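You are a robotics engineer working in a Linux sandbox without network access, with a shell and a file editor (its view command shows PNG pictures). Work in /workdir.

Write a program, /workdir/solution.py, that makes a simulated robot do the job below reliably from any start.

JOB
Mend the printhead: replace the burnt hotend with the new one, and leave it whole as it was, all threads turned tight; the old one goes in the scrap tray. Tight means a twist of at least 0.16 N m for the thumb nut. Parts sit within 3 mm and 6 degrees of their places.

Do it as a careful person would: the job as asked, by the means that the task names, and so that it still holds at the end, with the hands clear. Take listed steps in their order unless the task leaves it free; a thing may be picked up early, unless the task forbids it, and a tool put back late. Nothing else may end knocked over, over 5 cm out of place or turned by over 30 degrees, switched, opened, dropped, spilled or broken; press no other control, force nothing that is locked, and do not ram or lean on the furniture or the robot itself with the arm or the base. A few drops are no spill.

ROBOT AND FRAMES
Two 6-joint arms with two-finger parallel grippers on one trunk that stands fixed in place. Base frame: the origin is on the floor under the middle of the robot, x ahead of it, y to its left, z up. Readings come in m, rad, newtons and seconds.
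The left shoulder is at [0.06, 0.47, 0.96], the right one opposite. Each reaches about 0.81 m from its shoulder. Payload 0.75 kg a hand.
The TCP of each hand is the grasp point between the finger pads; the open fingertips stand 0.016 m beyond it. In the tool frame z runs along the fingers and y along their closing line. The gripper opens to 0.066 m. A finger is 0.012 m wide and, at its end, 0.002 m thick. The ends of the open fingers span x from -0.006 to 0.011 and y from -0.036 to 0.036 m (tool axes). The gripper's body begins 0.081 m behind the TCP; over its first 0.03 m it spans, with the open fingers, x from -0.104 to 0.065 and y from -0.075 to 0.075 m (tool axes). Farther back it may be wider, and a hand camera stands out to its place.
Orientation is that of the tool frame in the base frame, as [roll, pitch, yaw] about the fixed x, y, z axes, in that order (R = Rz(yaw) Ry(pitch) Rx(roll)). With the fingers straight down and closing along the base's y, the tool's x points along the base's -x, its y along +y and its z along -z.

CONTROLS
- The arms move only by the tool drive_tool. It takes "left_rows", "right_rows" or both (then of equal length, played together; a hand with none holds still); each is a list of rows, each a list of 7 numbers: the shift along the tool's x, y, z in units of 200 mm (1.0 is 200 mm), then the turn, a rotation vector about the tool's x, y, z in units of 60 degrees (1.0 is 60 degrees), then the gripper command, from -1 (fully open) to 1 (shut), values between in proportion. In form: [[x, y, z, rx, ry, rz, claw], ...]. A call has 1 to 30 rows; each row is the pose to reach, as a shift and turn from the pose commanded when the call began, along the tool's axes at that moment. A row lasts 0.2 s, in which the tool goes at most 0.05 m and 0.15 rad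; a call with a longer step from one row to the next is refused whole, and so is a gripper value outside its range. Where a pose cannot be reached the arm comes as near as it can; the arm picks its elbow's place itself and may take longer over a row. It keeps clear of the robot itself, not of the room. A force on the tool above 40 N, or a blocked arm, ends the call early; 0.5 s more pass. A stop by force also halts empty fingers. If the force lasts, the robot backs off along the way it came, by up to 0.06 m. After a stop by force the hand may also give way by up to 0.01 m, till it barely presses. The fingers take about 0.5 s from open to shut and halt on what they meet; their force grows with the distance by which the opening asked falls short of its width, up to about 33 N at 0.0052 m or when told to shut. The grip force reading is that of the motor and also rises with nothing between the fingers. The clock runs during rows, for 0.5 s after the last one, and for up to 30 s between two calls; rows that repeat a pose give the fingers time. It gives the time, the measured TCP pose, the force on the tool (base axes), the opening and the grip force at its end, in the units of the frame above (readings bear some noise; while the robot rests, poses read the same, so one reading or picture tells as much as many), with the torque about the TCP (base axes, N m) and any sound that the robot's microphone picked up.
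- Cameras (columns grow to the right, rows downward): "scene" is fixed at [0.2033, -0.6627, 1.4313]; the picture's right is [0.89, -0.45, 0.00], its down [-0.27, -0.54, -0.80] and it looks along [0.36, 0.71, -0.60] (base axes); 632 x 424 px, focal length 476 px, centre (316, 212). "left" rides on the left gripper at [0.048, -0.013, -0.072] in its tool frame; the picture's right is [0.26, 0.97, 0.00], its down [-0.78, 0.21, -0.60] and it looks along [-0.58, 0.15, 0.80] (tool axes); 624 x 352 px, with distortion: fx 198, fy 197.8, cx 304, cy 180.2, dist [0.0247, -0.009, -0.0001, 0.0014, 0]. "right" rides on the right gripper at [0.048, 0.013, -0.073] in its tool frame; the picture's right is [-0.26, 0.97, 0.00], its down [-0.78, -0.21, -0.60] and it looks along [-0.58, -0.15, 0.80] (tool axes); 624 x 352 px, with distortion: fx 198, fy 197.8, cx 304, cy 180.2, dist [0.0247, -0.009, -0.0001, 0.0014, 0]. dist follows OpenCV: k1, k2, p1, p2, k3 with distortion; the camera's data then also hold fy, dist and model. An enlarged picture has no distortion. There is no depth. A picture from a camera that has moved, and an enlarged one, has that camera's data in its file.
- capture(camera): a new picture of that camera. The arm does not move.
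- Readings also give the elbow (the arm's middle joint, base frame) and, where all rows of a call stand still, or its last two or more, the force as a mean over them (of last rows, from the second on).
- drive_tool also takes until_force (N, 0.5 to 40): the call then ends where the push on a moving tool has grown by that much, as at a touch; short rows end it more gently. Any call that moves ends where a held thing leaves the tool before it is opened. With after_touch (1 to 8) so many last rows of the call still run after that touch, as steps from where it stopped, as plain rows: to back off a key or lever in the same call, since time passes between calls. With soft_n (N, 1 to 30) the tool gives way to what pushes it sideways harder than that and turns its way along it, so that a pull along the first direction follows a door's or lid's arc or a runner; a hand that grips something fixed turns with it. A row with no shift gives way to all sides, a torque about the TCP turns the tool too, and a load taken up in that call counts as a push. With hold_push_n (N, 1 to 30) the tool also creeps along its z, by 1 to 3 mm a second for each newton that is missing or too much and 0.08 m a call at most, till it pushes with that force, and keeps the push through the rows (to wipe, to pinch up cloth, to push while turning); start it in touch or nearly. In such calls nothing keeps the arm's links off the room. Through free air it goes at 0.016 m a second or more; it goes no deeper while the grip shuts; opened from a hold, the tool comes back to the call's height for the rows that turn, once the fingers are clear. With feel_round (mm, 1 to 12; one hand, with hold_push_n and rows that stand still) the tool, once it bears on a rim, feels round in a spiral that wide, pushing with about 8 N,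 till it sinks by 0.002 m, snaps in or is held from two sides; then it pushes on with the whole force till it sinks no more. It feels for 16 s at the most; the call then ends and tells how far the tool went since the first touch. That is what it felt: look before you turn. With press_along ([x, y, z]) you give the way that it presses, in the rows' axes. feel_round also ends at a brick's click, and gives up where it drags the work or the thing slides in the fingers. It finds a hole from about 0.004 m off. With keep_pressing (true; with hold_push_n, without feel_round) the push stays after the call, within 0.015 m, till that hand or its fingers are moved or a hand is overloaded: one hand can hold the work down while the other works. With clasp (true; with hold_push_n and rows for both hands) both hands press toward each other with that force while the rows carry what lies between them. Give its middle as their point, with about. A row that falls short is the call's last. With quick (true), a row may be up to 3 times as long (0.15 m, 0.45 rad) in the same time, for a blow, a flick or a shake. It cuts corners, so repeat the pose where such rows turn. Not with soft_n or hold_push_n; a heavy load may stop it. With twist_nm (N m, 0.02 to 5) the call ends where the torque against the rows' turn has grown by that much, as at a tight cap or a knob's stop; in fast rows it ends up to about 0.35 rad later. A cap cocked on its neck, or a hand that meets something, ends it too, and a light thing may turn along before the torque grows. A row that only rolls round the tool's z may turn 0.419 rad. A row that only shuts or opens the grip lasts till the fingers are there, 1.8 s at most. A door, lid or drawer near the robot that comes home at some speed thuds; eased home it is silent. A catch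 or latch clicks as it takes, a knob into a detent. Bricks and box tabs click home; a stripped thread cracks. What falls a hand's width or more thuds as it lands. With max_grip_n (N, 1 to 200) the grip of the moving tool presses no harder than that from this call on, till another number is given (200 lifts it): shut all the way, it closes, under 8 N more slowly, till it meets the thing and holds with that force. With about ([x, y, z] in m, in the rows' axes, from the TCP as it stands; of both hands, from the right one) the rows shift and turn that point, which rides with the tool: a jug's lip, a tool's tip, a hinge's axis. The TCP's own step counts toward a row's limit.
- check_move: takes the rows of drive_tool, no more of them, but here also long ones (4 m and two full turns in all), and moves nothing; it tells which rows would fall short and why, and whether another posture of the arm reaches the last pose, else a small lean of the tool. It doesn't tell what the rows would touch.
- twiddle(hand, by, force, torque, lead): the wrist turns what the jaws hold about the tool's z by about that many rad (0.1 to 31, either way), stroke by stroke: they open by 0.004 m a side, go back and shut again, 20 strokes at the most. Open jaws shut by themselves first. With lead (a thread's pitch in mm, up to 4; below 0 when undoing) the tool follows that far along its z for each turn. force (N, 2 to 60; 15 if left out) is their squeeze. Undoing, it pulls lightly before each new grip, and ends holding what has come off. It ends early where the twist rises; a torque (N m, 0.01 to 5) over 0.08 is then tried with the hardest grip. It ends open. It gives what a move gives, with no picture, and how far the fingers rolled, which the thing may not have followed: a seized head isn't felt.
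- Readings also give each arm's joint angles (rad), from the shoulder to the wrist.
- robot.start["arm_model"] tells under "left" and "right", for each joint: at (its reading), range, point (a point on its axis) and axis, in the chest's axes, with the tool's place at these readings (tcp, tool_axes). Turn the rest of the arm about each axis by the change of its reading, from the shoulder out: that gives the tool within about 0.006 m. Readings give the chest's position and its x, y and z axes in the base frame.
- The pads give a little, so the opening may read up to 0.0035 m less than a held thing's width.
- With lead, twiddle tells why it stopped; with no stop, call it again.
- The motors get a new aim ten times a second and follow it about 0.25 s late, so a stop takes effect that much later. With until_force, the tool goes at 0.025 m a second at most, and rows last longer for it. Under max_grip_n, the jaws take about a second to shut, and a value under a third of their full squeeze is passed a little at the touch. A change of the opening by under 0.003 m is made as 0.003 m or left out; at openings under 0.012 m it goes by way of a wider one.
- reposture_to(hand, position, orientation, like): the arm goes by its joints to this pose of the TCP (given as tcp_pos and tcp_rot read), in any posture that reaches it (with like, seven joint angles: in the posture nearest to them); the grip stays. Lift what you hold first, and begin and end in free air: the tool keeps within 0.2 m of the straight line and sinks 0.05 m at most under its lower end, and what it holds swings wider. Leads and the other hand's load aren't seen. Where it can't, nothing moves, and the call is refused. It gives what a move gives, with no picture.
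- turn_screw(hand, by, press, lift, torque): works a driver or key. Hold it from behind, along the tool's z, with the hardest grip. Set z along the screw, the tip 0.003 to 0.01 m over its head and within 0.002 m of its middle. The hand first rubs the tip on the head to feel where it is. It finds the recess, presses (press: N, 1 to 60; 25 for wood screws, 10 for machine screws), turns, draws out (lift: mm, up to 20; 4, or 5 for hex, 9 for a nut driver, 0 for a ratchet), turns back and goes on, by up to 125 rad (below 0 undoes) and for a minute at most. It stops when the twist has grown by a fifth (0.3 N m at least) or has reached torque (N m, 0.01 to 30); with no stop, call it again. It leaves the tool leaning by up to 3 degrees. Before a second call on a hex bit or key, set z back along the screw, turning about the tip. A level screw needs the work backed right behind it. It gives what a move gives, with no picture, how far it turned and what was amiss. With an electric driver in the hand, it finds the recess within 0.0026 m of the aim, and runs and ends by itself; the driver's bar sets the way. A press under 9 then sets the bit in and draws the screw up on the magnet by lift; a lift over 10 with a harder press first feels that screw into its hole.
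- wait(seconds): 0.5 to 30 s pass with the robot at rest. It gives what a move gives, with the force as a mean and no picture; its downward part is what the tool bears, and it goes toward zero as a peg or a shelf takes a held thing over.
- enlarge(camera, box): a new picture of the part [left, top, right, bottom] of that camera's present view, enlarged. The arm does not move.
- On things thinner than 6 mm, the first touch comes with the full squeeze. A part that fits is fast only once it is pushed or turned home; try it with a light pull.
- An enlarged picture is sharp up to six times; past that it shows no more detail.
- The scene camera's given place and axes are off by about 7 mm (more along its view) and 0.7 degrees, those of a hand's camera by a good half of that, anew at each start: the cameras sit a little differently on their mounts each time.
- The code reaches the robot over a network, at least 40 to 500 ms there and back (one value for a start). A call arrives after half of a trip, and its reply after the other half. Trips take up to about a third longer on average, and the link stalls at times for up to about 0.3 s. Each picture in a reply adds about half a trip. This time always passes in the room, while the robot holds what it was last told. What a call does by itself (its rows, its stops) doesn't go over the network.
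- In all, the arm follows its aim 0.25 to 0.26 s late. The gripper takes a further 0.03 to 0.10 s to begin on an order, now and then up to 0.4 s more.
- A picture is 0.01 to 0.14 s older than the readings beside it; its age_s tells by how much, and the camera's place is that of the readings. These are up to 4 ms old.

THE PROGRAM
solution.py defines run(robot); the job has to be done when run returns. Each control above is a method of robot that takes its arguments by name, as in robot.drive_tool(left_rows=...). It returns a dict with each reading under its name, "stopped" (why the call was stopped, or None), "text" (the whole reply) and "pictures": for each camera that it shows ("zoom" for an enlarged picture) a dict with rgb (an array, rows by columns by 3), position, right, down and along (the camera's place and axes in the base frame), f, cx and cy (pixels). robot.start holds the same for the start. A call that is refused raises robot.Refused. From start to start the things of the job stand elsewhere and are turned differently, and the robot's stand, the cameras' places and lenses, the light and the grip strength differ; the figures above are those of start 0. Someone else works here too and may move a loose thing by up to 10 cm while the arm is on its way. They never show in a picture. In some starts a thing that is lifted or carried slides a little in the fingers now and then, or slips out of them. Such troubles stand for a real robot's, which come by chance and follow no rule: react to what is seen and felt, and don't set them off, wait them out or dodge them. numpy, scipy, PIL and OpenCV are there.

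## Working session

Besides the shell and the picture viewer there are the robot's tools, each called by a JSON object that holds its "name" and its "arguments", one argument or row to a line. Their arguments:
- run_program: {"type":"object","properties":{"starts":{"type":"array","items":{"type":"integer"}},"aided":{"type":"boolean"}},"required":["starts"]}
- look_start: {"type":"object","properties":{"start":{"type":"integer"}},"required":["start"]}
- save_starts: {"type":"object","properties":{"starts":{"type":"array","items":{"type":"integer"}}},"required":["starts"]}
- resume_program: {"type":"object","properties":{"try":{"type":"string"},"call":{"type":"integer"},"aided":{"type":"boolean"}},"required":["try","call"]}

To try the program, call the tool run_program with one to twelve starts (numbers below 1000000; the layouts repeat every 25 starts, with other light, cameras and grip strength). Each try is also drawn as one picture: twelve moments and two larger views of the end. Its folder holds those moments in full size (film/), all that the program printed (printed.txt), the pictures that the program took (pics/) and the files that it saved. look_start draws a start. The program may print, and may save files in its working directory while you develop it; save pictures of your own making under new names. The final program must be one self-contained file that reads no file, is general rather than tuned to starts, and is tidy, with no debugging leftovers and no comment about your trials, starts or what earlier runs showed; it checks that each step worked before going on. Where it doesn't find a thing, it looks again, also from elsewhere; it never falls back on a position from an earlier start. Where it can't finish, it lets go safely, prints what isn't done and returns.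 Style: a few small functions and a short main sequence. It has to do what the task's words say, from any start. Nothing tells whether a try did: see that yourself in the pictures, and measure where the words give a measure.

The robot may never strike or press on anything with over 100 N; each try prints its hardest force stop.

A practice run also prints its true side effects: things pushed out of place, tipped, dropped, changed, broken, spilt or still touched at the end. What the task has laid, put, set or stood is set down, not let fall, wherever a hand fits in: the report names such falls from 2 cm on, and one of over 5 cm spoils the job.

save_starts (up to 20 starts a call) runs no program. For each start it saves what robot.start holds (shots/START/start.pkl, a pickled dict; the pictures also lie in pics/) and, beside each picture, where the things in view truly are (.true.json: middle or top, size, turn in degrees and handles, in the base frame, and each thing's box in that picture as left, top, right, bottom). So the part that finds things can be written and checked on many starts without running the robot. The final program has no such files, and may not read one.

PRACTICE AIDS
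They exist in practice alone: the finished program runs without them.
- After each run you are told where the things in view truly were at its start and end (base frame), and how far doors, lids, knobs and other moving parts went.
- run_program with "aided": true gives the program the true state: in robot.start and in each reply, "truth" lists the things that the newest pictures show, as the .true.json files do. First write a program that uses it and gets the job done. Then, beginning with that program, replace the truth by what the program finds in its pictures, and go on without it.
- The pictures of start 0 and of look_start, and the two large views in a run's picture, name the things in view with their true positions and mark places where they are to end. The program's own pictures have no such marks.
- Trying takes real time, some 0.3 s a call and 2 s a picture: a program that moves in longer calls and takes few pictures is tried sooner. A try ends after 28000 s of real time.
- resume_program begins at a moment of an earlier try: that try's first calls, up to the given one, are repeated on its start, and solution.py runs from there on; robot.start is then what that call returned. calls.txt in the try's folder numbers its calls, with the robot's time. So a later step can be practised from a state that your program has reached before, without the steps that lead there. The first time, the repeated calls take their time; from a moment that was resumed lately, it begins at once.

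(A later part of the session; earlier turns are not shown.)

```bash
cd /workdir; sed -n 1,380p src/job.py
```

```text
# ---------------------------------------------------------------- taking and setting down

def span(thing):
    return Hand.STROKE if thing.turns else 2 * thing.width * MM


def grasp(thing, azimuth=np.pi, tilt=0.0):
    """Tool pose, in the thing's frame, for a grip. Across its length, a hotend is taken corner to corner."""
    across = thing.model is HOTEND and abs(np.sin(azimuth)) > 0.7
    hold = np.array((-8.5, 0, 16) if across else thing.hold, float)
    hold += (6 * np.sin(tilt) * np.cos(azimuth), 6 * np.sin(tilt) * np.sin(azimuth), 4 - 4 * np.cos(tilt))
    return pose(hold * MM, pointing(azimuth, tilt)) @ pose((-PAD if thing.turns or tilt else 0, 0, -TIP))


def sides(thing):
    """Azimuths, in degrees, from which the thing can be gripped."""
    return (180, 0, 64, 116, 244, 296) if thing.model is HOTEND else range(180, 540, 360 // (thing.turns or 12))


def grasps(hand, thing, T):
    """The grips that the thing allows at pose T, the most upright and square first."""
    options = itertools.product(range(0, max(thing.tumble, 55) + 1, 5), (0, 4, -4, 8, -8, 12, -12), sides(thing))
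    grips = [(grasp(thing, (side + skew) * DEG, tilt * DEG), abs(skew) + 20 * (side % 30 > 0) + tilt / 100)
             for tilt, skew, side in options]
    leans = [np.arccos(np.clip(-T[2, :3] @ grip[:3, 2], -1, 1)) / DEG for grip, _ in grips]
    for k in sorted(range(len(grips)), key=lambda k: leans[k] + grips[k][1]):
        fingers = [(model, grips[k][0] @ A) for model, A in hand.fingers(span(thing))]
        if leans[k] < 57 and not touching(fingers, [(thing.model, pose())], 2.5 * MM):
            yield grips[k][0]


def clearance(thing, T, grip):
    """How far the fingertips reach below the top of the thing at pose T."""
    return apply(T, thing.model.corners)[:, 2].max() - apply(T @ grip, (PAD, 0, TIP))[2]


def reach_round(bench, hand, thing, grip):
    """Bring the open fingers down on both sides of the thing."""
    hand.spread_to(span(thing))
    clear = clearance(thing, bench.where(thing), grip)
    bench.travel(hand, raised(bench.where(thing) @ grip, clear + 20 * MM))
    bench.look(hand, thing)
    hand.move(raised(bench.where(thing) @ grip, clear + 4 * MM), pace=0.012)
    bench.look(hand, thing)
    hand.trim(raised(bench.where(thing) @ grip, clear + 4 * MM), 1.5 * MM)
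    hand.move(bench.where(thing) @ grip, pace=0.008)
    hand.trim(bench.where(thing) @ grip, 0.7 * MM)


def pull(hand, lift):
    """Raise the hand by lift, pulling harder if what it holds sits fast."""
    start = hand.tool
    for more in (0, 10, 20, 30):
        hand.move(raised(start, lift + more * MM), pace=0.008, free=False)
        if hand.tool[2, 3] > start[2, 3] + lift - 6 * MM:
            return
    raise Trouble(f'the {hand.held.name} does not come off')


def pick_up(bench, hand, thing, grip):
    """Take the thing and lift it clear of the bench, or of the guides on the stand."""
    reach_round(bench, hand, thing, grip)
    if thing.on_stand is not None and thing in bench.nuts and lift_of(thing) < THREAD + 3 * MM:
        undo(bench, hand, thing)
    hand.shut()
    if not hand.grips(thing):
        raise Trouble(f'the fingers did not close on the {thing.name}')
    T, carrier = bench.where(thing), bench.carrier(thing)
    free = BENCH + thing.rise * MM - T[2, 3] if carrier is bench.stand else 0
    hand.hold(thing, grip @ pose(apply(inv(T @ grip), hand.tool[:3, 3]) * (1, 0, 1)))
    bench.lose(thing, T)
    pull(hand, max(free, 0) + 10 * MM)
    if carrier is bench.stand:
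        bench.nudged(carrier)
        bench.look(hand, carrier)
    hand.check_load()


def set_down(bench, hand, T):
    """Stand the held thing at pose T and let go."""
    thing = hand.held
    bench.travel(hand, raised(T, 8 * MM) @ inv(hand.grip))
    hand.check_load()
    hand.move(raised(T, -1.5 * MM) @ inv(hand.grip), pace=0.005, free=False)
    if hand.load[2, 3] > T[2, 3] + 5.5 * MM and not bench.is_taken(T[:2, 3]):
        bench.taken.append(T[:2, 3])
        hand.rise(20 * MM)
        raise Trouble(f'something lies where the {thing.name} was to go')
    bench.note(thing, pose((*hand.load[:2, 3], T[2, 3]), T[:3, :3]), 1.5, 2)
    clear = clearance(thing, T, inv(hand.grip))
    hand.open(hand.opening + 14 * MM)
    hand.rise(clear + 20 * MM)
    bench.look(hand, thing)


def first_place(bench, hand, thing, grip, places):
    """The first of the places that the hand can serve with this grip, or None."""
    return next((T for T in places if bench.fits(hand, T @ grip, thing, 10 * MM, bench.tray)), None)


def take_for(bench, hand, thing, places):
    """Pick the thing up with a grip that serves one of the places. False if none does."""
    if hand.held is not thing:
        T = bench.where(thing)
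        grip = next((grip for grip in grasps(hand, thing, T) if bench.fits(hand, T @ grip, thing, 3 * MM)
                     and first_place(bench, hand, thing, grip, places) is not None), None)
        if grip is not None:
            pick_up(bench, hand, thing, grip)
    return hand.held is thing


def ferry(bench, hand, thing, places):
    """Move the thing to one of the places. False if that can't be done."""
    if not take_for(bench, hand, thing, places):
        return False
    T = first_place(bench, hand, thing, inv(hand.grip), places)
    set_down(bench, hand, below(bench, hand) if T is None else T)
    return T is not None


def below(bench, hand):
    """The nearest free place for the held thing as it hangs."""
    near, R = hand.load[:2, 3], hand.load[:3, :3]
    under = pose((*near, bench.mat.level(near) - (hand.held.model.corners @ R[2]).min()), R)
    places = itertools.islice(bench.free_places(hand.held, near, [R]), 200)
    T = first_place(bench, hand, hand.held, inv(hand.grip), places)
    return under if T is None else T


def parking(bench, thing, near, attitudes, clear=0.0, grip=None):
    """Free places, this far clear of the handover, at which the left hand can take the thing again."""
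    grip = grasp(thing) if grip is None else grip
    places = (T for T in bench.free_places(thing, near, attitudes)
              if norm(T[:2, 3] - HANDOVER) > clear and bench.fits(bench.left, T @ grip, thing, 14 * MM))
    return list(itertools.islice(places, 20 * len(attitudes)))


def nearer(bench, T, share):
    """The place this share of the way from T to the left shoulder."""
    return (T[:3, 3] + share * (bench.left.chain.point[0] - T[:3, 3]))[:2]


def beside_stand(bench, thing):
    stand = bench.belief[bench.stand]
    return parking(bench, thing, nearer(bench, stand, 0.12), [rot((0, 0, yaw_of(stand)))], 0.15)


def between_hands(bench, thing):
    """Places that both hands reach, with the thing pointing along the right arm."""
    way = HANDOVER - bench.right.chain.point[0][:2]
    return parking(bench, thing, HANDOVER, [rot((0, 0, np.arctan2(way[1], way[0]) + a)) for a in (np.pi, 0)])


def set_right(bench, thing):
    """Stand the thing upright within the left hand's reach, or a quarter turn nearer to that. False if it can't be."""
    T = bench.where(thing)
    side = min(np.multiply(sides(thing), DEG), key=lambda a: T[2, :2] @ (np.cos(a), np.sin(a)))
    for tilt in np.arange(0, np.arccos(min(T[2, 2], 1)) + 45 * DEG, 90 * DEG):
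        attitudes = ANY_WAY @ rot(tilt * np.array([-np.sin(side), np.cos(side), 0]))
        grip = grasp(thing, side, tilt - 40 * DEG) if tilt else None
        if ferry(bench, bench.left, thing, parking(bench, thing, nearer(bench, T, 0.3), attitudes, grip=grip)):
            return True
    return False


def make_way(bench, hand):
    """Take a hand back to its own side of the bench."""
    bench.face(hand, np.r_[Bench.LOOKOUTS[hand.side][0], BENCH], 0.32)


def easiest(hand, poses):
    """The first of the poses that leaves the elbow well bent, or else the one that bends it most."""
    def bend(T):
        q = hand.joints_for(T, 0.01)
        return 0 if q is None else min(q[2], 0.85)

    return max(poses, key=bend)


def scrape(hand, thing, T, away):
    """Tool poses between which the shut fingertips, pressed on a thing at T, drag it from a point or towards the shoulder."""
    shoulder = hand.chain.point[0]
    spots = apply(T, np.array([(-25, 0, 0), (9, 0, 0)] if thing.model is HOTEND else [thing.patch]) * MM)
    spot = np.r_[spots[np.argmin(norm(spots - shoulder)), :2], apply(T, thing.model.corners)[:, 2].max() - 10 * MM]
    way = (shoulder - spot if away is None else spot - away) * (1, 1, 0)
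    x, y, _ = spot - shoulder
    return [easiest(hand, (pose(p, pointing(np.arctan2(y, x), tilt)) @ planar(0, 0, 0, np.pi / 2) @ pose((-PAD, 0, -TIP))
                           for tilt in np.arange(0, 56, 2.5) * DEG)) for p in (spot, spot + way / norm(way) * RAKE)]


def hook(hand, T):
    """Tool poses between which one finger, behind the extruder, draws the stand at T towards the shoulder."""
    far = np.sign((T[:3, 3] - hand.chain.point[0]) @ T[:3, 1])
    start = easiest(hand, (T @ pose(np.array([57, 27 * far, 45]) * MM, rot((far * lean, 0, 0)) @ pointing(np.pi))
                           @ pose((-PAD, far * HOOK / 2, -TIP)) for lean in np.arange(0, 26, 2.5) * DEG))
    return start, pose(-far * RAKE * T[:3, 1]) @ start


def rake(bench, hand, thing, away=None):
    """Drag a thing that can't be lifted some way from a point, or else towards the shoulder."""
    def path():
        return hook(hand, bench.where(thing)) if heavy else scrape(hand, thing, bench.where(thing), away)

    heavy = thing is bench.stand
    hand.spread_to(HOOK)
    bench.travel(hand, raised(path()[0], 45 * MM))
    bench.look(hand, thing)
    start, end = path()
    hand.spread_to(HOOK * heavy)
    hand.move(raised(start, 20 * MM), pace=0.008)
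    hand.trim(raised(start, 20 * MM), 2 * MM)
    hand.move(start, end, raised(end, 50 * MM), pace=0.005, free=False)
    hand.open()
    bench.lose(thing, bench.where(thing))
    bench.find(hand, thing)


def reach_stand(bench):
    """Find the stand and, if it has been put too far off, draw it in till the hand can work upright on it."""
    hand = bench.left
    if not bench.stand.known:
        bench.find(hand, bench.stand)
    for _ in range(6):
        if all(hand.reaches(raised(bench.belief[bench.stand] @ nut.home @ grasp(nut), 25 * MM)) for nut in bench.nuts):
            return
        if hand.held:
            ferry(bench, hand, hand.held, beside_stand(bench, hand.held))
        rake(bench, hand, bench.stand)


def trace(bench, thing):
    """See to it that the left hand knows where a thing is."""
    hand = bench.left
    reach_stand(bench)
    if hand.held is thing or bench.carrier(thing).known:
        return
    if bench.astray(thing):
        picture = bench.revisit(hand, bench.stand, 0.18)
        thing.on_stand = bench.inspect(hand, picture, thing, thing.home, spread(np.array([1, 1, 4]), 3))
        if thing.on_stand is not None:
            return
    bench.find(hand, thing, first=3 * (thing.model is HOTEND))


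def clear_round(bench, thing):
    """Move one of the loose parts that hem a thing in. False if none can be moved."""
    loose = [t for t in [*bench.covers, bench.new] if t is not thing and t.known and t.on_stand is None]
    return any(ferry(bench, bench.left, t, beside_stand(bench, t)) for t in loose
               if touching([(t.model, bench.where(t))], [(thing.model, bench.where(thing))], 20 * MM))


def pass_across(bench, thing):
    """The right hand moves a thing towards the left one."""
    hand = bench.right
    make_way(bench, bench.left)
    if not hand.held:
        bench.find(hand, thing, first=1)
    if take_for(bench, hand, thing, parking(bench, thing, HANDOVER, ANY_WAY)):
        ferry(bench, hand, thing, parking(bench, thing, HANDOVER, ANY_WAY))
    else:
        rake(bench, hand, thing)
    make_way(bench, hand)
    bench.find(bench.left, thing)


def bring_near(bench, thing):
    """Get a thing to where the left hand can take it from above."""
    hand = bench.left
    for _ in range(8):
        if bench.right.held:
            pass_across(bench, thing)
        trace(bench, thing)
        T = bench.where(thing)
        if not hand.held and T[2, 2] > 0.8 and bench.fits(hand, T @ grasp(thing), thing, 3 * MM):
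            return
        if set_right(bench, thing) or clear_round(bench, thing):
            continue
        if T[1, 3] < 0:
            pass_across(bench, thing)
        else:
            far = norm((T[:3, 3] - hand.chain.point[0])[:2]) > 0.65
            rake(bench, hand, thing, None if far else bench.belief[bench.stand][:3, 3])
    raise Trouble(f'the left hand cannot get hold of the {thing.name}')


# ---------------------------------------------------------------- the thumb nuts

def lift_of(part):
    """How far a part on the stand is above its seat."""
    return part.on_stand[2, 3] - part.home[2, 3]


def regrip(bench, hand, nut, roll):
    """Open the fingers, swing the wrist to this angle and centre it on the nut."""
    hand.spread_to(34 * MM)
    hand.roll(roll)
    azimuth = yaw_of(inv(bench.where(nut)) @ hand.tool) + np.pi
    hand.trim(bench.where(nut) @ grasp(nut, azimuth), 1 * MM)


def stroke(bench, hand, nut, way, **options):
    """One swing of the wrist on the nut: way 1 undoes it, -1 does it up."""
    regrip(bench, hand, nut, -way * SWING)
    hand.claw = 1.0
    hand.roll(way * SWING, **options)
    if not hand.grips(nut):
        raise Trouble('the fingers lost the thumb nut')
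    nut.on_stand = raised(nut.home, np.clip(lift_of(nut) + way * PITCH * SWING / np.pi, 0, THREAD))


def undo(bench, hand, nut):
    """Turn the nut till a light pull lifts it."""
    for count in range(16):
        stroke(bench, hand, nut, 1, max_grip_n=15 if count else 30)
        if lift_of(nut) > THREAD - 0.2 * MM:
            start = hand.tool
            hand.rise(5 * MM)
            if hand.tool[2, 3] - start[2, 3] > 2.5 * MM:
                nut.on_stand = raised(nut.on_stand, hand.tool[2, 3] - start[2, 3])
                return
            hand.move(start, free=False)
    raise Trouble('the thumb nut does not come off')


def wring(bench, hand, nut):
    """Turn on in small steps with the hardest grip; True once the twist shows the nut to be tight."""
    regrip(bench, hand, nut, 0.5)
    bench.nudged(bench.stand)
    bench.look(hand, bench.stand)
    regrip(bench, hand, nut, 0.4)
    hand.shut(200)
    tight = 0
    for _ in range(12):
        hand.roll(hand.aim[5] - 0.05)
        tight += abs(hand.reply[hand.side + '_wrist_torque'][2]) > TWIST
        if tight == 2:
            return hand.grips(nut)
    return False


def do_up(bench, hand, nut):
    """Run the nut down its stud and tighten it."""
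    reach_round(bench, hand, nut, grasp(nut))
    for _ in range(14):
        try:
            stroke(bench, hand, nut, -1, max_grip_n=15, twist_nm=0.08)
        except Stopped:
            if wring(bench, hand, nut):
                return
    raise Trouble('the thumb nut does not get tight')


# ---------------------------------------------------------------- putting parts on

def sight(bench, hand):
    """Measure the held part and the stand; gives how far the part is from its seat."""
    hand.check_load()
    bench.look(hand, bench.stand)
    return (inv(bench.belief[bench.stand] @ hand.held.home) @ hand.load)[:3, 3]


def enter(bench, hand, part, above):
    """Bring the held part's foot into its guides; if it catches on them, lift it and aim anew."""
    entry = (part.rise - part.seat[2]) * MM
    bench.travel(hand, above(entry + 8 * MM))
    miss = sight(bench, hand)
    for _ in range(12):
        if not entry - 2 * MM < miss[2] < entry + 14 * MM or norm(miss[:2]) > 5 * MM:
            hand.move(raised(hand.tool, max(entry + 6 * MM - miss[2], 0)), above(entry + 6 * MM), pace=0.008)
            sight(bench, hand)
        if hand.line_up(above(entry), hand.grip[:3, 3]):
            if hand.dip(above(entry), hand.grip[:3, 3], 7 * MM) < 3 * MM:
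                hand.jiggle()
            bench.nudged(bench.stand, 0.4, 0.3)
        miss = sight(bench, hand)
        if miss[2] < entry - 2 * MM and norm(miss[:2]) < 2.2 * MM:
            return
    raise Trouble(f'the {part.name} does not go on')
```

```bash
cd /workdir; sed -n '381,$p' src/job.py; cat src/devrun.py
```

```text
def seat(bench, hand, part):
    """Put the held part in its place on the stand."""
    def above(dz):
        return bench.belief[bench.stand] @ pose((0, 0, dz)) @ part.home @ inv(hand.grip)

    rest = THREAD if part in bench.nuts else 0
    hand.snapped = False
    enter(bench, hand, part, above)
    part.on_stand = raised(part.home, rest)
    with contextlib.suppress(Stopped):
        hand.move(above(rest - 2 * MM), pace=0.005, free=False)
        for force in (12, 17, 22, 27, 32):
            if part is bench.duct and not hand.snapped:
                hand.press(force)
    bench.nudged(bench.stand)
    verify(bench, hand, part, rest)
    if part is bench.duct and not hand.snapped:
        part.on_stand = raised(part.home, 3 * MM)
        raise Trouble('the air duct has not snapped in')


def verify(bench, hand, part, lift):
    """Let go, draw the hand up and see that the part sits in its place, this high over its seat."""
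    guess, T = part.on_stand, bench.where(part)
    try:
        hand.open(span(part))
        bench.travel(hand, raised(T @ grasp(part), 40 * MM))
        picture = bench.look(hand, bench.stand)
    finally:
        bench.lose(part, T)
    part.on_stand = bench.inspect(hand, picture, part, guess, spread(np.array([0.4, 0.4, 2]), 1.5))
    if not sits(part, lift):
        raise Trouble(f'the {part.name} does not sit in its place')
    part.on_stand = raised(part.home, lift)


def sits(part, lift):
    if part.on_stand is None:
        return False
    d = gap(part.home, part.on_stand)
    return norm(d[:2]) < 2 * MM and d[2] < lift + 2.2 * MM and norm(d[3:6 if part.turns else 5]) < 4 * DEG


# ---------------------------------------------------------------- the steps

def get_ready(bench):
    """Learn how the cameras sit, and find the stand and the scrap tray."""
    for hand, thing in [(bench.right, bench.tray), (bench.left, bench.stand)]:
        places = [(0.56, np.sign(hand.chain.point[0][1]) * 0.52), *Bench.LOOKOUTS[hand.side]]
        if not any(bench.face(hand, np.r_[place, BENCH], 0.28) and hand.calibrate() for place in places):
            raise Trouble(f'the {hand.side} camera does not show the fingertips')
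        bench.find(hand, thing)
        for turn in (-0.8, 1.2):
            bench.revisit(hand, thing, 0.22, turn)
        make_way(bench, hand)
    bench.find(bench.left, bench.new, first=3)


def take_off(bench, part):
    """Take a part off the stand and leave it on the bench."""
    hand = bench.left
    trace(bench, part)
    if part.on_stand is not None:
        pick_up(bench, hand, part, grasp(part))
    if hand.held:
        ferry(bench, hand, part, between_hands(bench, part) if part is bench.old else beside_stand(bench, part))


def scrap(bench, old):
    """The right hand lays the burnt hotend in the tray."""
    def places():
        return [bench.belief[bench.tray] @ pose((0, 0, 4 * MM), R) @ pose((7 * MM, 0, 0)) for R in ANY_WAY]

    def in_tray():
        middle = apply(inv(bench.belief[bench.tray]) @ bench.where(old), (-7 * MM, 0, 0))
        return not hand.held and np.abs(middle[:2]).max() < 35 * MM

    hand = bench.right
    make_way(bench, bench.left)
    if not bench.tray.known:
        bench.find(hand, bench.tray)
    if not hand.held:
        bench.find(hand, old, first=1)
    if not in_tray() and take_for(bench, hand, old, places()):
        bench.revisit(hand, bench.tray, 0.28)
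        ferry(bench, hand, old, places())
        bench.revisit(hand, bench.tray, 0.28)
    elif not in_tray():
        make_way(bench, hand)
        bench.find(bench.left, old)
        ferry(bench, bench.left, old, between_hands(bench, old))
    if not in_tray():
        raise Trouble('the burnt hotend is not in the tray')
    make_way(bench, hand)


def put_on(bench, part):
    hand = bench.left
    trace(bench, part)
    if sits(part, THREAD if part in bench.nuts else 0):
        return
    if not hand.held:
        if part.on_stand is None:
            bring_near(bench, part)
        pick_up(bench, hand, part, grasp(part))
    seat(bench, hand, part)


def tighten(bench, nut):
    put_on(bench, nut)
    do_up(bench, bench.left, nut)
    nut.on_stand = nut.home
    verify(bench, bench.left, nut, 0)


def recover(bench, hand):
    """After trouble: note what the fingers have lost, and draw an empty hand up."""
    if hand.held and not hand.grips(hand.held):
        bench.lose(hand.held, hand.load)
        hand.held = None
    if not hand.held and hand.opening > 10 * MM:
        hand.open(hand.opening + 12 * MM)
    if not (hand.held and bench.stand.known) and hand.tool[2, 3] < BENCH + 0.13:
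        hand.rise(BENCH + 0.14 - hand.tool[2, 3])
    if not hand.held:
        hand.open()


def attempt(bench, step, *args):
    """Do a step, beginning it afresh after trouble."""
    for left in range(5, -1, -1):
        try:
            return step(bench, *args)
        except Trouble as trouble:
            for hand in (bench.left, bench.right):
                with contextlib.suppress(Trouble):
                    recover(bench, hand)
            if not left:
                raise
            print(f'Trying again: {trouble}.')


def plan(bench):
    return ([(get_ready,)]
            + [(take_off, part) for part in [*bench.covers, bench.old]] + [(scrap, bench.old)]
            + [(put_on, part) for part in [bench.new, bench.duct, bench.clamp, bench.fan, bench.guard]]
            + [(tighten, nut) for nut in bench.nuts])


def let_go(bench, hand):
    """Set down what a hand still holds, and draw it clear."""
    with contextlib.suppress(Trouble):
        if hand.held:
            set_down(bench, hand, below(bench, hand))
    with contextlib.suppress(Trouble):
        make_way(bench, hand)


def run(robot):
    bench = Bench(robot)
    steps = plan(bench)
    try:
        while steps:
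            attempt(bench, *steps[0])
            del steps[0]
        print('The printhead is mended.')
    except Trouble as trouble:
        print(f'Giving up: {trouble}. Not done:')
        for step, *things in steps:
            print(' ', step.__name__.replace('_', ' '), *(thing.name for thing in things))
    for hand in (bench.left, bench.right):
        let_go(bench, hand)


import os, pickle, sys, time, traceback
np.set_printoptions(precision=2, suppress=True, linewidth=200)
FITS = []
import builtins
def print(*a, **k):
    with open('log.txt', 'a') as f: builtins.print(*a, file=f)


class Spy:
    def __init__(s, robot, n=0):
        s.r, s.n, s.start, s.Refused, s.truth, s.log = robot, n, robot.start, robot.Refused, robot.start.get('truth'), []

    time = 0

    def __getattr__(s, name):
        if name.startswith('__'): raise AttributeError(name)
        def call(**k):
            s.n += 1
            r = getattr(s.r, name)(**k)
            s.truth = r.get('truth') or s.truth; s.time = r.get('time') or s.time
            for p in r.get('pictures', {}).values(): p['call'] = s.n
            s.log.append((s.n, name, k, {a: b for a, b in r.items() if a != 'pictures'}))
            if name != 'enlarge': s.last = r
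            odd = [l for l in r['text'].split('\n') if not l.startswith(('time', 'left_', 'right_', 'chest', 'left joints', 'right joints', 'pictures', 'truth'))]
            odd = [l for l in odd if not l.startswith('stops so far')]
            if name != 'enlarge' and odd: print('  #', s.n, odd)
            return r
        return call


_pi = Picture.__init__
def _init(self, data):
    _pi(self, data); self.call = data.get('call', 0); self.data = {k: v for k, v in data.items() if k != 'rgb'}
Picture.__init__ = _init
NAMES = {id(v): k for k, v in list(globals().items()) if isinstance(v, Model)}
NAMES.update({id(v): f'F{k}' for k, v in FINGERS.items()})
_loc = Picture.locate
def _locate(self, group, prior, cov, others=(), **k):
    T, c, m = _loc(self, group, prior, cov, others, **k)
    FITS.append(dict(call=self.call, data=self.data, group=[(NAMES[id(a)], A) for a, A in group], prior=prior, cov=cov, T=T, post=c, match=m,
                     others=[(NAMES[id(a)], A, g) for a, A, g in others]))
    return T, c, m
Picture.locate = _locate


def dump(spy):
    pickle.dump(FITS, open('fits.pkl', 'wb')); pickle.dump(spy.log, open('log.pkl', 'wb'))


class Pk(pickle.Pickler):
    def persistent_id(s, o):
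        if isinstance(o, Model): return NAMES[id(o)]
        if isinstance(o, Spy): return 'spy'
        if isinstance(o, type) and o.__module__ == __name__: return o.__name__
        return None


def checkpoint(state, spy, tag):
    with open(f'state_{tag}.pkl', 'wb') as f: Pk(f).dump((spy.n, state))
    print(f'== checkpoint {tag} call {spy.n} time {spy.time} cpu {time.process_time():.0f}', time.strftime('%T'))


def restore(path, spy):
    class Up(pickle.Unpickler):
        def persistent_load(s, k):
            return spy if k == 'spy' else FINGERS[int(k[1:])] if k in ('F1', 'F-1') else globals()[k]
    spy.n, state = Up(open(path, 'rb')).load()
    return state


def err(hand, T):
    d = gap(T, hand.tool)
    return np.r_[d[:3] * 1000, d[3:] / DEG]


def run(robot):
    spy = Spy(robot)
    try: main(spy)
    except Exception as e:
        print(traceback.format_exc()); builtins.print('CRASH', spy.n, repr(e))
    finally: dump(spy)


def truth(robot, name):
    return [t for t in robot.truth or [] if name.split()[-1] in t['name'] and (name.split()[-1] not in ('fan', 'hotend') or t['name'].endswith(name))]


def report(robot, bench, thing):
    T = bench.where(thing)
    c = apply(T, (0.01 * (thing is bench.stand), 0, thing.height / 2))
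    ts = sorted(truth(robot, thing.name), key=lambda t: norm(np.array(t.get('centre', t.get('top'))) - c))
    print('   ', thing.name, 'at', c * 1000, round(yaw_of(T) / DEG, 1), '| true', *[(t.get('centre', t.get('top')), t['yaw'], t.get('tilt')) for t in ts[:1]])


_match = Bench.match
def _m(self, hand, picture, thing, start=None):
    ok = _match(self, hand, picture, thing, start); f = FITS[-1]
    d = gap(f['prior'], f['T']); R = hand.camera[:3, :3]
    print(f"  match {hand.robot.n} {thing.name} {f['match']:.2f}", R @ d[:3] * 1000, R @ d[3:] / DEG, f'f={picture.f[0]:.0f}')
    return ok
Bench.match = _m
_cl = Hand.check_load
def _c(self):
    g = self.grip; ok = _cl(self); d = gap(g, self.grip)
    print(f"  load {self.robot.n} {self.held.name} {max(f['match'] for f in FITS[-3:] if f['call'] == self.robot.n):.2f}", d[:3] * 1000, d[3:] / DEG, 'open', self.opening)
    return ok
Hand.check_load = _c
_sv = Bench.survey
def _s(self, hand, thing):
    spots = _sv(self, hand, thing); print('  survey', hand.robot.n, thing.name, [(p * 1000).round() for p in spots]); return spots
Bench.survey = _s
SHOTS = []


def shoot(hand, points, tag):
    pic = hand.photo(points)
    SHOTS.append(dict(tag=tag, call=pic.call, data=pic.data, camera=hand.camera, tool=hand.tool, opening=hand.opening, mount=hand.belief[hand.mount], truth=hand.robot.truth))
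    pickle.dump(SHOTS, open('shots.pkl', 'wb'))
    return pic


def refresh(bench, robot):
    for t, f in zip(bench.things, Bench(Dummy(robot)).things):
        for k in ('model', 'colour', 'patch', 'turns', 'seat', 'width', 'hold', 'rise', 'tumble'): setattr(t, k, getattr(f, k))


class Dummy:
    def __init__(s, robot): s.start = pickle.load(open('/workdir/shots/0/start.pkl', 'rb'))


def traced(name):
    f = globals()[name]
    def g(bench, hand, *a, **k):
        print(f'> {name} call {hand.robot.n} t={hand.robot.time}', hand.side, *[x.name for x in a if isinstance(x, Thing)])
        r = f(bench, hand, *a, **k)
        if name == 'sight': print('    on stand', gap(hand.held.home, inv(bench.belief[bench.stand]) @ hand.load) * [1e3, 1e3, 1e3, 1 / DEG, 1 / DEG, 1 / DEG], 'F', hand.reply[hand.side + '_wrist_force'])
        if name == 'wring': print('    wring', r, [(l[3]['left_wrist_torque'][2]) for l in hand.robot.log[-13:] if l[1] == 'drive_tool'])
        return r
    globals()[name] = g
for _n in ('pick_up', 'rake', 'set_down', 'sight', 'wring', 'do_up', 'undo', 'seat', 'recover'): traced(_n)
_in = Bench.inspect
def _i(self, hand, picture, part, near, cov):
    r = _in(self, hand, picture, part, near, cov)
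    print(f"  inspect {hand.robot.n} {part.name} {FITS[-1]['match']:.2f}", None if r is None else gap(part.home, r) * [1e3, 1e3, 1e3, 1 / DEG, 1 / DEG, 1 / DEG]); return r
Bench.inspect = _i
_rc = Bench.recognise
def _r(self, hand, thing, spot):
    r = _rc(self, hand, thing, spot); print('  recognise', hand.robot.n, thing.name, (spot * 1000).round(), r, r and round(np.arccos(min(1, self.belief[thing][2, 2])) / DEG), [(t.get('centre'), t.get('tilt')) for t in truth(hand.robot, thing.name)]); return r
Bench.recognise = _r


def main(robot):
    if RESUME:
        bench, first = restore(RESUME, robot); refresh(bench, robot)
    else:
        bench, first = Bench(robot), 0
    for k, (step, *args) in list(enumerate(plan(bench)))[first:LAST]:
        print(f'=== {k} {step.__name__}', *[a.name for a in args])
        attempt(bench, step, *args)
        for a in args: report(robot, bench, a)
        checkpoint((bench, k + 1), robot, k + 1)
    for hand in (bench.left, bench.right): let_go(bench, hand)
    builtins.print('DONE', robot.n, robot.time)


_fo = Hand.follow
def _f(self, joints, free=True):
    q0, sag, play = self.q.copy(), self.sag.copy(), self.play.copy()
    _fo(self, joints, free)
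    d = gap(self.chain.forward(joints[-1])[0] @ pose((0, 0, TIP)), self.chain.forward(self.q)[0] @ pose((0, 0, TIP)))
    with open('moves.txt', 'a') as f:
        builtins.print(self.robot.n, self.side[0], len(joints), int(free), 'go', np.round((joints[-1] - q0) * 1e3).astype(int), 'short', np.round((joints[-1] - self.q) * 1e3).astype(int),
                       'mm', (d[:3] * 1e3).round(1), 'sag', np.round(sag * 1e3).astype(int), 'play', np.round(play * 1e3).astype(int), file=f)
Hand.follow = _f


_dip = Hand.dip
def _d(self, T, point, depth):
    def land():
        step, J = self.steps_to(T, point); m = apply(self.tool, point) - apply(T, point)
        return (m - J[:, 1] * m[2] / J[2, 1])[:2] * 1e3, m * 1e3
    a = land(); q0 = self.q.copy(); r = _dip(self, T, point, depth); b = land()
    print('  dip', self.robot.n, self.held.name, 'before', a[0], 'h', round(a[1][2], 1), 'after', b[0], b[1], 'dq', ((self.q - q0) * 1e3).round(1), 'excess', round((self.aim - self.q - self.sag - self.play)[1] * 1e3))
    return r
Hand.dip = _d


_jg = Hand.jiggle
def _j(self):
    a = self.tool; q0 = self.q.copy(); _jg(self)
    print('  jiggle', self.robot.n, self.held.name, gap(a, self.tool)[:3] * 1e3, 'dq', ((self.q - q0) * 1e3).round(1))
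Hand.jiggle = _j
```

```bash
cd /workdir/tmp; cat sub.py gauge.py st.py odd.sh str.py lg2.py; ls ../runs | tail -30
```

```text
def sub(f,*pairs):
    s=open(f'/workdir/src/{f}.py').read()
    for a,b in pairs:
        assert a in s,(f,a)
        s=s.replace(a,b)
    open(f'/workdir/src/{f}.py','w').write(s)
def cut(f,a,b,new):
    s=open(f'/workdir/src/{f}.py').read()
    i=s.index(a);j=s.index(b,i+1) if b else len(s)
    open(f'/workdir/src/{f}.py','w').write(s[:i]+new+s[j:])
from st import *
for d in sorted(glob.glob('/workdir/runs/039_start*')+glob.glob('/workdir/runs/04?_start*')):
    import os
    if not os.path.exists(d+'/state_6.pkl'): continue
    try: b=state(d,6)
    except Exception as e: print(d,e); continue
    L=pickle.load(open(d+'/log.pkl','rb')); n0=[int(l.split()[4]) for l in open(d+'/log.txt') if l.startswith('== checkpoint 6')][0]
    tr={}
    for n,name,k,r in L:
        if n<=n0:
            for t in r.get('truth') or []: tr[t['name']]=t
    out=[]
    for h,th,c,nm in ((b.left,b.stand,(0.01,0,0),'print head stand'),(b.right,b.tray,(0,0,0),'scrap tray')):
        p=S.apply(b.belief[th],c)[:2]; t=np.array((tr[nm].get('centre') or tr[nm]['top'])[:2]); s=h.chain.point[0][:2]
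        da=np.arctan2(*(t-s)[::-1])-np.arctan2(*(p-s)[::-1]); off=b.belief[h.offset].copy(); off[0]+=da*h.chain.axis[0,2]
        T=S.pose((*t,0.8),S.pointing(np.arctan2(*(t-s)[::-1]))); q=h.joints_for(T)
        e=S.gap(h.chain.forward(q)[0],h.chain.forward(q+off)[0]) if q is not None else np.zeros(6)
        out.append(f"{h.side[0]} da {da*1e3:5.0f} dr {(S.norm(t-s)-S.norm(p-s))*1e3:4.0f} off {np.round(off*1e3).astype(int)!s:32} tcp {np.round(e[:3]*1e3).astype(int)!s:14}")
    print(d[-11:],*out)
"load a dev state offline"
from sf import *
def state(run,k):
    class Up(pickle.Unpickler):
        def persistent_load(s,k): return None if k=='spy' else S.FINGERS[int(k[1:])] if k in('F1','F-1') else getattr(S,k)
    n,(b,_)=Up(open(rundir(run)+f'/state_{k}.pkl','rb')).load(); return b
for d in /workdir/runs/$1*; do echo "-- ${d##*/} dips $(grep -c '^  dip' $d/log.txt) jig $(grep -c '^  jiggle' $d/log.txt)"; awk '/^===/{step=$0} /Trying again|  # |> rake|wring False/{ if ($0 !~ /torque grew|snap|click|pop/ && $0 !~ /Trying again: stopped/) print "   " step " | " substr($0,1,110)}' $d/log.txt; done
import pickle,sys,glob,numpy as np,re
for d in sorted(sum((glob.glob(f'/workdir/runs/{p}_start*') for p in sys.argv[1:]),[])):
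    L=pickle.load(open(d+'/log.pkl','rb')); out=[];cnt=0;prev=None
    cps={int(l.split()[2]):int(l.split()[4]) for l in open(d+'/log.txt') if l.startswith('== checkpoint')}
    for n,name,k,r in L:
        if n==cps.get(15): out.append('||'); cnt=0
        if name!='drive_tool' or 'left_rows' not in k: continue
        tr=r.get('truth') or []; st=[np.array([*np.array(t['centre'][:2])*1e3,t['yaw']]) for t in tr if 'stand' in t['name']]
        if 'twist_nm' in k:
            cnt+=1
            if r['stopped'] or r['left_opening']<0.019:
                mv=(st[0]-prev).round().astype(int).tolist() if st and prev is not None else None
                out.append(f"#{cnt} j6={r['left_joint angles'][6]:.1f} {'LEFT' if r['left_opening']<0.019 else 'tw'} M{r['left_wrist_torque'][2]:.2f} {mv}")
        if st: prev=st[0]
    print(d[-11:],*out)
import pickle,sys,glob,numpy as np
L=pickle.load(open(glob.glob(f'/workdir/runs/{sys.argv[1]}')[0]+'/log.pkl','rb')); a,b=map(int,sys.argv[2:4])
for n,name,k,r in L:
    if a<=n<=b and name=='drive_tool' and 'left_rows' in k:
        s='left'; tr=r.get('truth') or []
        st=[(*t['centre'][:2],t['yaw']) for t in tr if 'stand' in t['name']]
        p=np.array(r[s+'_tcp_pos'])
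        nut=min([t for t in tr if 'nut' in t['name']],key=lambda t:np.linalg.norm(np.array(t['centre'])[:2]-p[:2]),default=None)
        print(n,len(k[s+'_rows']),round(k[s+'_rows'][-1][6],1),np.round(p*1e3,1),'j6',r[s+'_joint angles'][6],'op',r[s+'_opening'],r[s+'_grip_force'],'F',r[s+'_wrist_force'],'Mz',r[s+'_wrist_torque'][2],(r['stopped'] or '')[11:52],*st,nut and (nut['centre'],nut['yaw']))
039_start20
039_start21
039_start22
039_start23
039_start24
039_start8
040_start25
040_start26
040_start27
040_start28
040_start29
040_start30
040_start31
040_start32
040_start33
040_start34
040_start35
040_start36
041_start27
041_start34
041_start37
041_start38
041_start39
041_start40
041_start41
041_start48
041_start50
041_start52
041_start58
041_start61
```

```bash
cd /workdir/tmp; OMP_NUM_THREADS=1 python3 gauge.py; python3 str.py 041 | head -14
```

```text
039_start11 l da     3 dr    5 off [-1 -3  7  0 11 12]              tcp [-4  1 -1]     r da    10 dr   -2 off [ 11  11   3 -18 -24  -4]        tcp [0 0 0]       
039_start17 l da    -7 dr   -1 off [  8  -1   4 -25 -12 -30]        tcp [1 0 0]        r da    -5 dr    3 off [ -2  14   0  20  -7 -79]        tcp [0 0 0]       
039_start18 l da    -1 dr    4 off [  2   3  -5 -12  23   2]        tcp [-3  2  0]     r da    40 dr   -3 off [ 40  16  -4 -95 -38 -70]        tcp [0 0 0]       
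039_start19 l da     8 dr    3 off [-12   0   2  33  11 -29]        tcp [-3  1 -1]     r da    -5 dr    8 off [-5 14  3  8 27 17]              tcp [0 0 0]       
039_start20 l da    -8 dr   -5 off [  7   1   0  -9 -27  -8]        tcp [ 4 -4 -1]     r da    19 dr   -7 off [ 25  11   8 -54 -60  13]        tcp [0 0 0]       
039_start21 l da    -5 dr    4 off [  5   0   2 -15  20 -49]        tcp [-4  2 -1]     r da     2 dr   -1 off [  5  14  -2   5 -20 -25]        tcp [0 0 0]       
039_start22 l da    22 dr   -8 off [-27   3  -7  72 -29   5]        tcp [7 0 0]        r da    -7 dr   -5 off [ -5   9   9  33 -54 -77]        tcp [ 6  5 -8]    
039_start23 l da    -6 dr    7 off [  8  -1   4 -17  22  -7]        tcp [-6 -1  0]     r da     6 dr   -4 off [  7  17  -6  -7 -27 -28]        tcp [0 0 0]       
039_start24 l da    -4 dr   10 off [  9  -4  10 -42  30  61]        tcp [-8  5 -1]     r da   -12 dr    0 off [-10   9  10  33 -28 -12]        tcp [0 0 0]       
/039_start8 l da     6 dr   -5 off [ -7  -3   8  25 -29   9]        tcp [ 3 -1 -1]     r da    22 dr    0 off [ 25   9  11 -55 -27  28]        tcp [0 0 0]       
040_start25 l da     5 dr   -1 off [  -8   -2    3   14   -3 -100]  tcp [0 1 0]        r da    10 dr    9 off [  8  20  -9 -16  40 -30]        tcp [0 0 0]       
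040_start26 l da   -14 dr    1 off [ 15   1   1 -46   3   7]        tcp [-1  0 -1]     r da   -17 dr    5 off [-16   8  12  42  -2 -38]        tcp [0 0 0]       
040_start27 l da     7 dr   -4 off [ -7   7 -10  18 -14   2]        tcp [ 5  0 -1]     r da    -2 dr   -0 off [  0  11   5  11 -22 -36]        tcp [0 0 0]       
040_start28 l da   -19 dr    1 off [ 21  -9  19 -45 -20  69]        tcp [-2 -2  0]     r da   -19 dr    4 off [-16   6  16  43  -6  14]        tcp [0 0 0]       
040_start29 l da     4 dr   -5 off [  0   8 -15  14 -14  21]        tcp [ 6 -5  0]     r da    12 dr   -7 off [ 15   8   6 -25 -58 -31]        tcp [0 0 0]       
040_start30 l da    12 dr   -7 off [ -9   2  -5  36 -34  10]        tcp [ 7 -5  0]     r da    33 dr    3 off [ 34  15  -5 -82  -8  19]        tcp [0 0 0]       
040_start31 l da    -8 dr   11 off [  9  -2   6 -49  52  -1]        tcp [-10   8  -1]  r da    26 dr    5 off [ 25  10  10 -58  -3 -86]        tcp [0 0 0]       
040_start32 l da    15 dr    4 off [-19  -4  10  42  19   0]        tcp [-6  4 -1]     r da    -9 dr  -28 off [-12  10  -4  -4 -58 -17]        tcp [0 0 0]       
040_start33 l da     8 dr   -4 off [ -9  -3   6  27 -23   9]        tcp [ 3 -1  0]     r da    25 dr    0 off [ 26  10   6 -58 -22  30]        tcp [0 0 0]       
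040_start34 l da    -3 dr    2 off [  6   6   8 -23  -9   0]        tcp [-2  2 -5]     r da   -14 dr   18 off [-18   1  13  36  38 -22]        tcp [0 0 0]       
040_start35 l da    -3 dr   -2 off [  2   0   2  -1 -14  13]        tcp [ 2 -2 -1]     r da    -2 dr    4 off [ -1   9  10   9  -4 -84]        tcp [0 0 0]       
040_start36 l da     4 dr    5 off [ -2  -1   5   0  13 -15]        tcp [-4  2 -1]     r da     8 dr   -1 off [ 10  12   2 -15 -23  -8]        tcp [0 0 0]       
041_start27 l da     5 dr   -3 off [ -6   5  -6  18 -14   6]        tcp [ 4 -1 -1]     r da    -2 dr   -0 off [  0  12   2  10 -22 -35]        tcp [0 0 0]       
041_start34 l da    -6 dr    1 off [  7   4  -6 -22   9 -12]        tcp [0 0 0]        r da    -7 dr    4 off [ -5  14  -1  19   5 -16]        tcp [0 0 0]       
041_start37 l da    -3 dr    1 off [  5   4  -4 -17   6  21]        tcp [ 0  0 -1]     r da     5 dr   -3 off [  8  12   3  -8 -38 -19]        tcp [ 4  4 -9]    
041_start38 l da    -9 dr    5 off [  9   3   0 -33  20 -35]        tcp [-4  3 -1]     r da    -6 dr   12 off [  -7   12   -8   18   34 -109]  tcp [-7 -2 -5]    
041_start39 l da    -7 dr    4 off [  8  -5  11 -21  -4 -83]        tcp [-3  0 -1]     r da   -32 dr    6 off [-28   8   4  80   9  -7]        tcp [0 0 0]       
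041_start40 l da    -9 dr   -3 off [  9   1   1 -20  -8  51]        tcp [ 1 -1  0]     r da     4 dr    2 off [  5   5  16  -9 -21 -36]        tcp [ 0  2 -8]    
041_start41 l da   -63 dr   -1 off [  50    4   -3 -121   -8  -42]  tcp [ 0 -4 -2]     r da    -7 dr    4 off [ -3   8   9  19  -8 -25]        tcp [0 0 0]       
041_start48 l da    -6 dr    6 off [  8  -2   7 -18  21   0]        tcp [-6 -1 -1]     r da    -0 dr   11 off [   0    1   15    2    9 -132]  tcp [0 0 0]       
041_start52 l da     5 dr   -2 off [ -7  -2   4  16 -17  17]        tcp [2 0 0]        r da    -3 dr    0 off [  0   7  13  14 -29 -30]        tcp [0 0 0]       
041_start58 l da     7 dr   -3 off [ -7  -2   4  25 -22 -11]        tcp [ 3 -1  0]     r da    23 dr    0 off [ 25  12   3 -58 -16  26]        tcp [0 0 0]       
041_start61 l da     5 dr    4 off [-4 -2  5 -1 10 -9]              tcp [-3  3  0]     r da     8 dr   -2 off [ 10  13   3 -14 -29   2]        tcp [0 0 0]       
041_start27 #8 j6=0.4 tw M-0.20 [2, 1, -2] || #7 j6=-2.8 LEFT M-0.01 [-4, 0, 4] #8 j6=-2.8 LEFT M-0.01 [0, 0, 0] #9 j6=2.7 tw M-0.07 [0, 0, 0] #10 j6=1.7 tw M-0.07 [0, 0, 0]
041_start34 #7 j6=-2.5 tw M-0.08 [0, 0, 0] || #7 j6=-1.6 tw M-0.12 [0, 0, 0]
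041_start37 #7 j6=-1.7 tw M-0.04 [0, 0, 0] || #7 j6=-2.8 LEFT M0.04 [-5, 2, 4] #8 j6=0.9 LEFT M-0.01 [7, 4, -6]
041_start38 #7 j6=-1.8 tw M-0.17 [0, 0, 0] || #7 j6=-2.5 tw M-0.09 [1, 1, -1]
041_start39 #7 j6=-2.1 tw M-0.23 [1, 1, -1] || #7 j6=-2.1 tw M-0.17 [1, 1, -1]
041_start40 #7 j6=-1.5 tw M-0.14 [0, 0, 0] || #7 j6=-2.4 tw M-0.09 [2, 2, -2]
041_start41
041_start48 #7 j6=-1.7 tw M-0.11 [-1, 0, 0] || #7 j6=-1.3 tw M-0.14 [0, 0, -1]
041_start50
041_start52 #7 j6=-2.1 tw M-0.12 [0, 0, 0] || #7 j6=-2.0 tw M-0.05 [1, 1, -1] #8 j6=2.5 tw M-0.01 [0, 0, 0]
041_start58 #7 j6=-1.7 tw M-0.05 [0, 0, 0] #8 j6=2.6 tw M-0.11 [0, 0, 0] || #7 j6=-2.6 tw M-0.10 [0, 0, 0]
041_start61 #7 j6=-2.2 tw M-0.13 [0, 0, -1] || #7 j6=-2.1 tw M0.02 [-1, 1, 1]
```

```bash
cd /workdir/tmp; grep -n -A60 '=== 15' ../runs/041_start27/log.txt | cut -c1-170 | tail -42
```

```text
270-  load 495 thumb nut 1.00 [-0.03 -0.02  0.03] [ 0.06  0.17 -0.  ] open 0.022
271-  match 496 stand 0.92 [-0.16 -0.06 -0.11] [-0.06  0.05 -0.05] f=370
272-    on stand [ 0.15 -0.28  4.18 -0.9  -0.11  0.14] F [2.8, -0.7, 7.4]
273-  match 500 stand 0.94 [-0.01 -0.08 -0.13] [-0.01  0.01  0.06] f=408
274-  inspect 500 thumb nut 0.99 [-0.02 -0.09  3.74  0.24 -0.12  0.  ]
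275-> do_up call 500 t=939.5 left thumb nut
276-  match 502 stand 0.94 [-0.17  0.28  0.03] [0.01 0.02 0.03] f=397
277-  match 504 stand 0.91 [ 0.32 -0.13 -0.04] [-0.01 -0.03 -0.02] f=366
278-  # 529 ['stopped in row 15 (left hand): the held thing left the tool; the commanded pose is now the measured one']
279-> wring call 529 t=1023.8 left thumb nut
280-  match 540 stand 0.27 [8.64 3.25 5.6 ] [-0.07 -1.23  1.42] f=310
281-  match 540 stand 0.47 [10.19 -9.72  3.47] [-0.15 -0.7   6.18] f=310
282-  match 540 stand 0.94 [ 14.41 -27.08   0.1 ] [ 0.01 -0.16  6.14] f=310
283-    wring False [0.02, 0.05, 0.06, 0.06, 0.06, 0.04, 0.08, 0.02, -0.05, 0.07, 0.07, -0.01, 0.01]
284-> recover call 570 t=1091.8 left
285-> recover call 572 t=1095.7 right
286-Trying again: the fingers lost the thumb nut.
287-> do_up call 574 t=1098.4 left thumb nut
288-  match 577 stand 0.17 [ 4.9  -4.57  1.38] [-0.18 -0.64 -0.29] f=376
289-  match 577 stand 0.16 [ -0.93 -10.95  -0.5 ] [-0.1   0.08 -1.09] f=376
290-  match 577 stand 0.38 [25.87 -0.89  0.3 ] [-0.04 -0.03 -6.9 ] f=376
291-> recover call 577 t=1108.3 left
292-> recover call 580 t=1115.8 right
293-Trying again: the stand is not where it was.
294-  survey 584 stand [array([554., 313., 796.])]
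295-  match 585 stand 0.95 [-0.05  0.01 -0.28] [-0.   -0.09  0.01] f=305
296-  recognise 585 stand [554. 313. 796.] True 0 [([0.559, 0.359, 0.782], 0)]
297-> do_up call 585 t=1122.4 left thumb nut
298-  match 587 stand 0.92 [-1.93  0.44 -0.09] [-0.05  0.12 -0.19] f=382
299-  match 589 stand 0.90 [-0.13  0.17 -0.04] [ 0.02  0.05 -0.01] f=366
300-  # 596 ['stopped in row 4 (left hand): the torque grew by the amount asked; the commanded pose is now the measured one']
301-> wring call 596 t=1147.0 left thumb nut
302-  match 601 stand 0.91 [ 0.29  0.09 -0.4 ] [ 0.04 -0.    0.1 ] f=300
303-    wring False [0.04, 0.12, 0.13, 0.14, 0.16, 0.1, 0.16, 0.25, 0.26, 0.25, 0.14, 0.22, 0.25]
304-  # 622 ['stopped in row 5 (left hand): the torque grew by the amount asked; the commanded pose is now the measured one']
305-> wring call 622 t=1182.9 left thumb nut
306-  match 625 stand 0.91 [-0.04  0.06  0.02] [ 0.03  0.02 -0.02] f=299
307-    wring True [-0.02, 0.02, 0.06, 0.07, 0.18, 0.23, 0.21, 0.22, 0.19, 0.3, 0.24, 0.31]
308-  match 638 stand 0.91 [-0.84 -0.42 -0.02] [-0.02  0.08 -0.24] f=404
309-  inspect 638 thumb nut 0.98 [-0.02 -0.07 -1.13  0.38 -0.12  0.05]
310-    thumb nut at [539.98 384.02 821.5 ] -85.0 | true ([0.536, 0.387, 0.821], -81.0, 0)
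311-== checkpoint 16 call 638 time 1203.0 cpu 74 04:40:44
```

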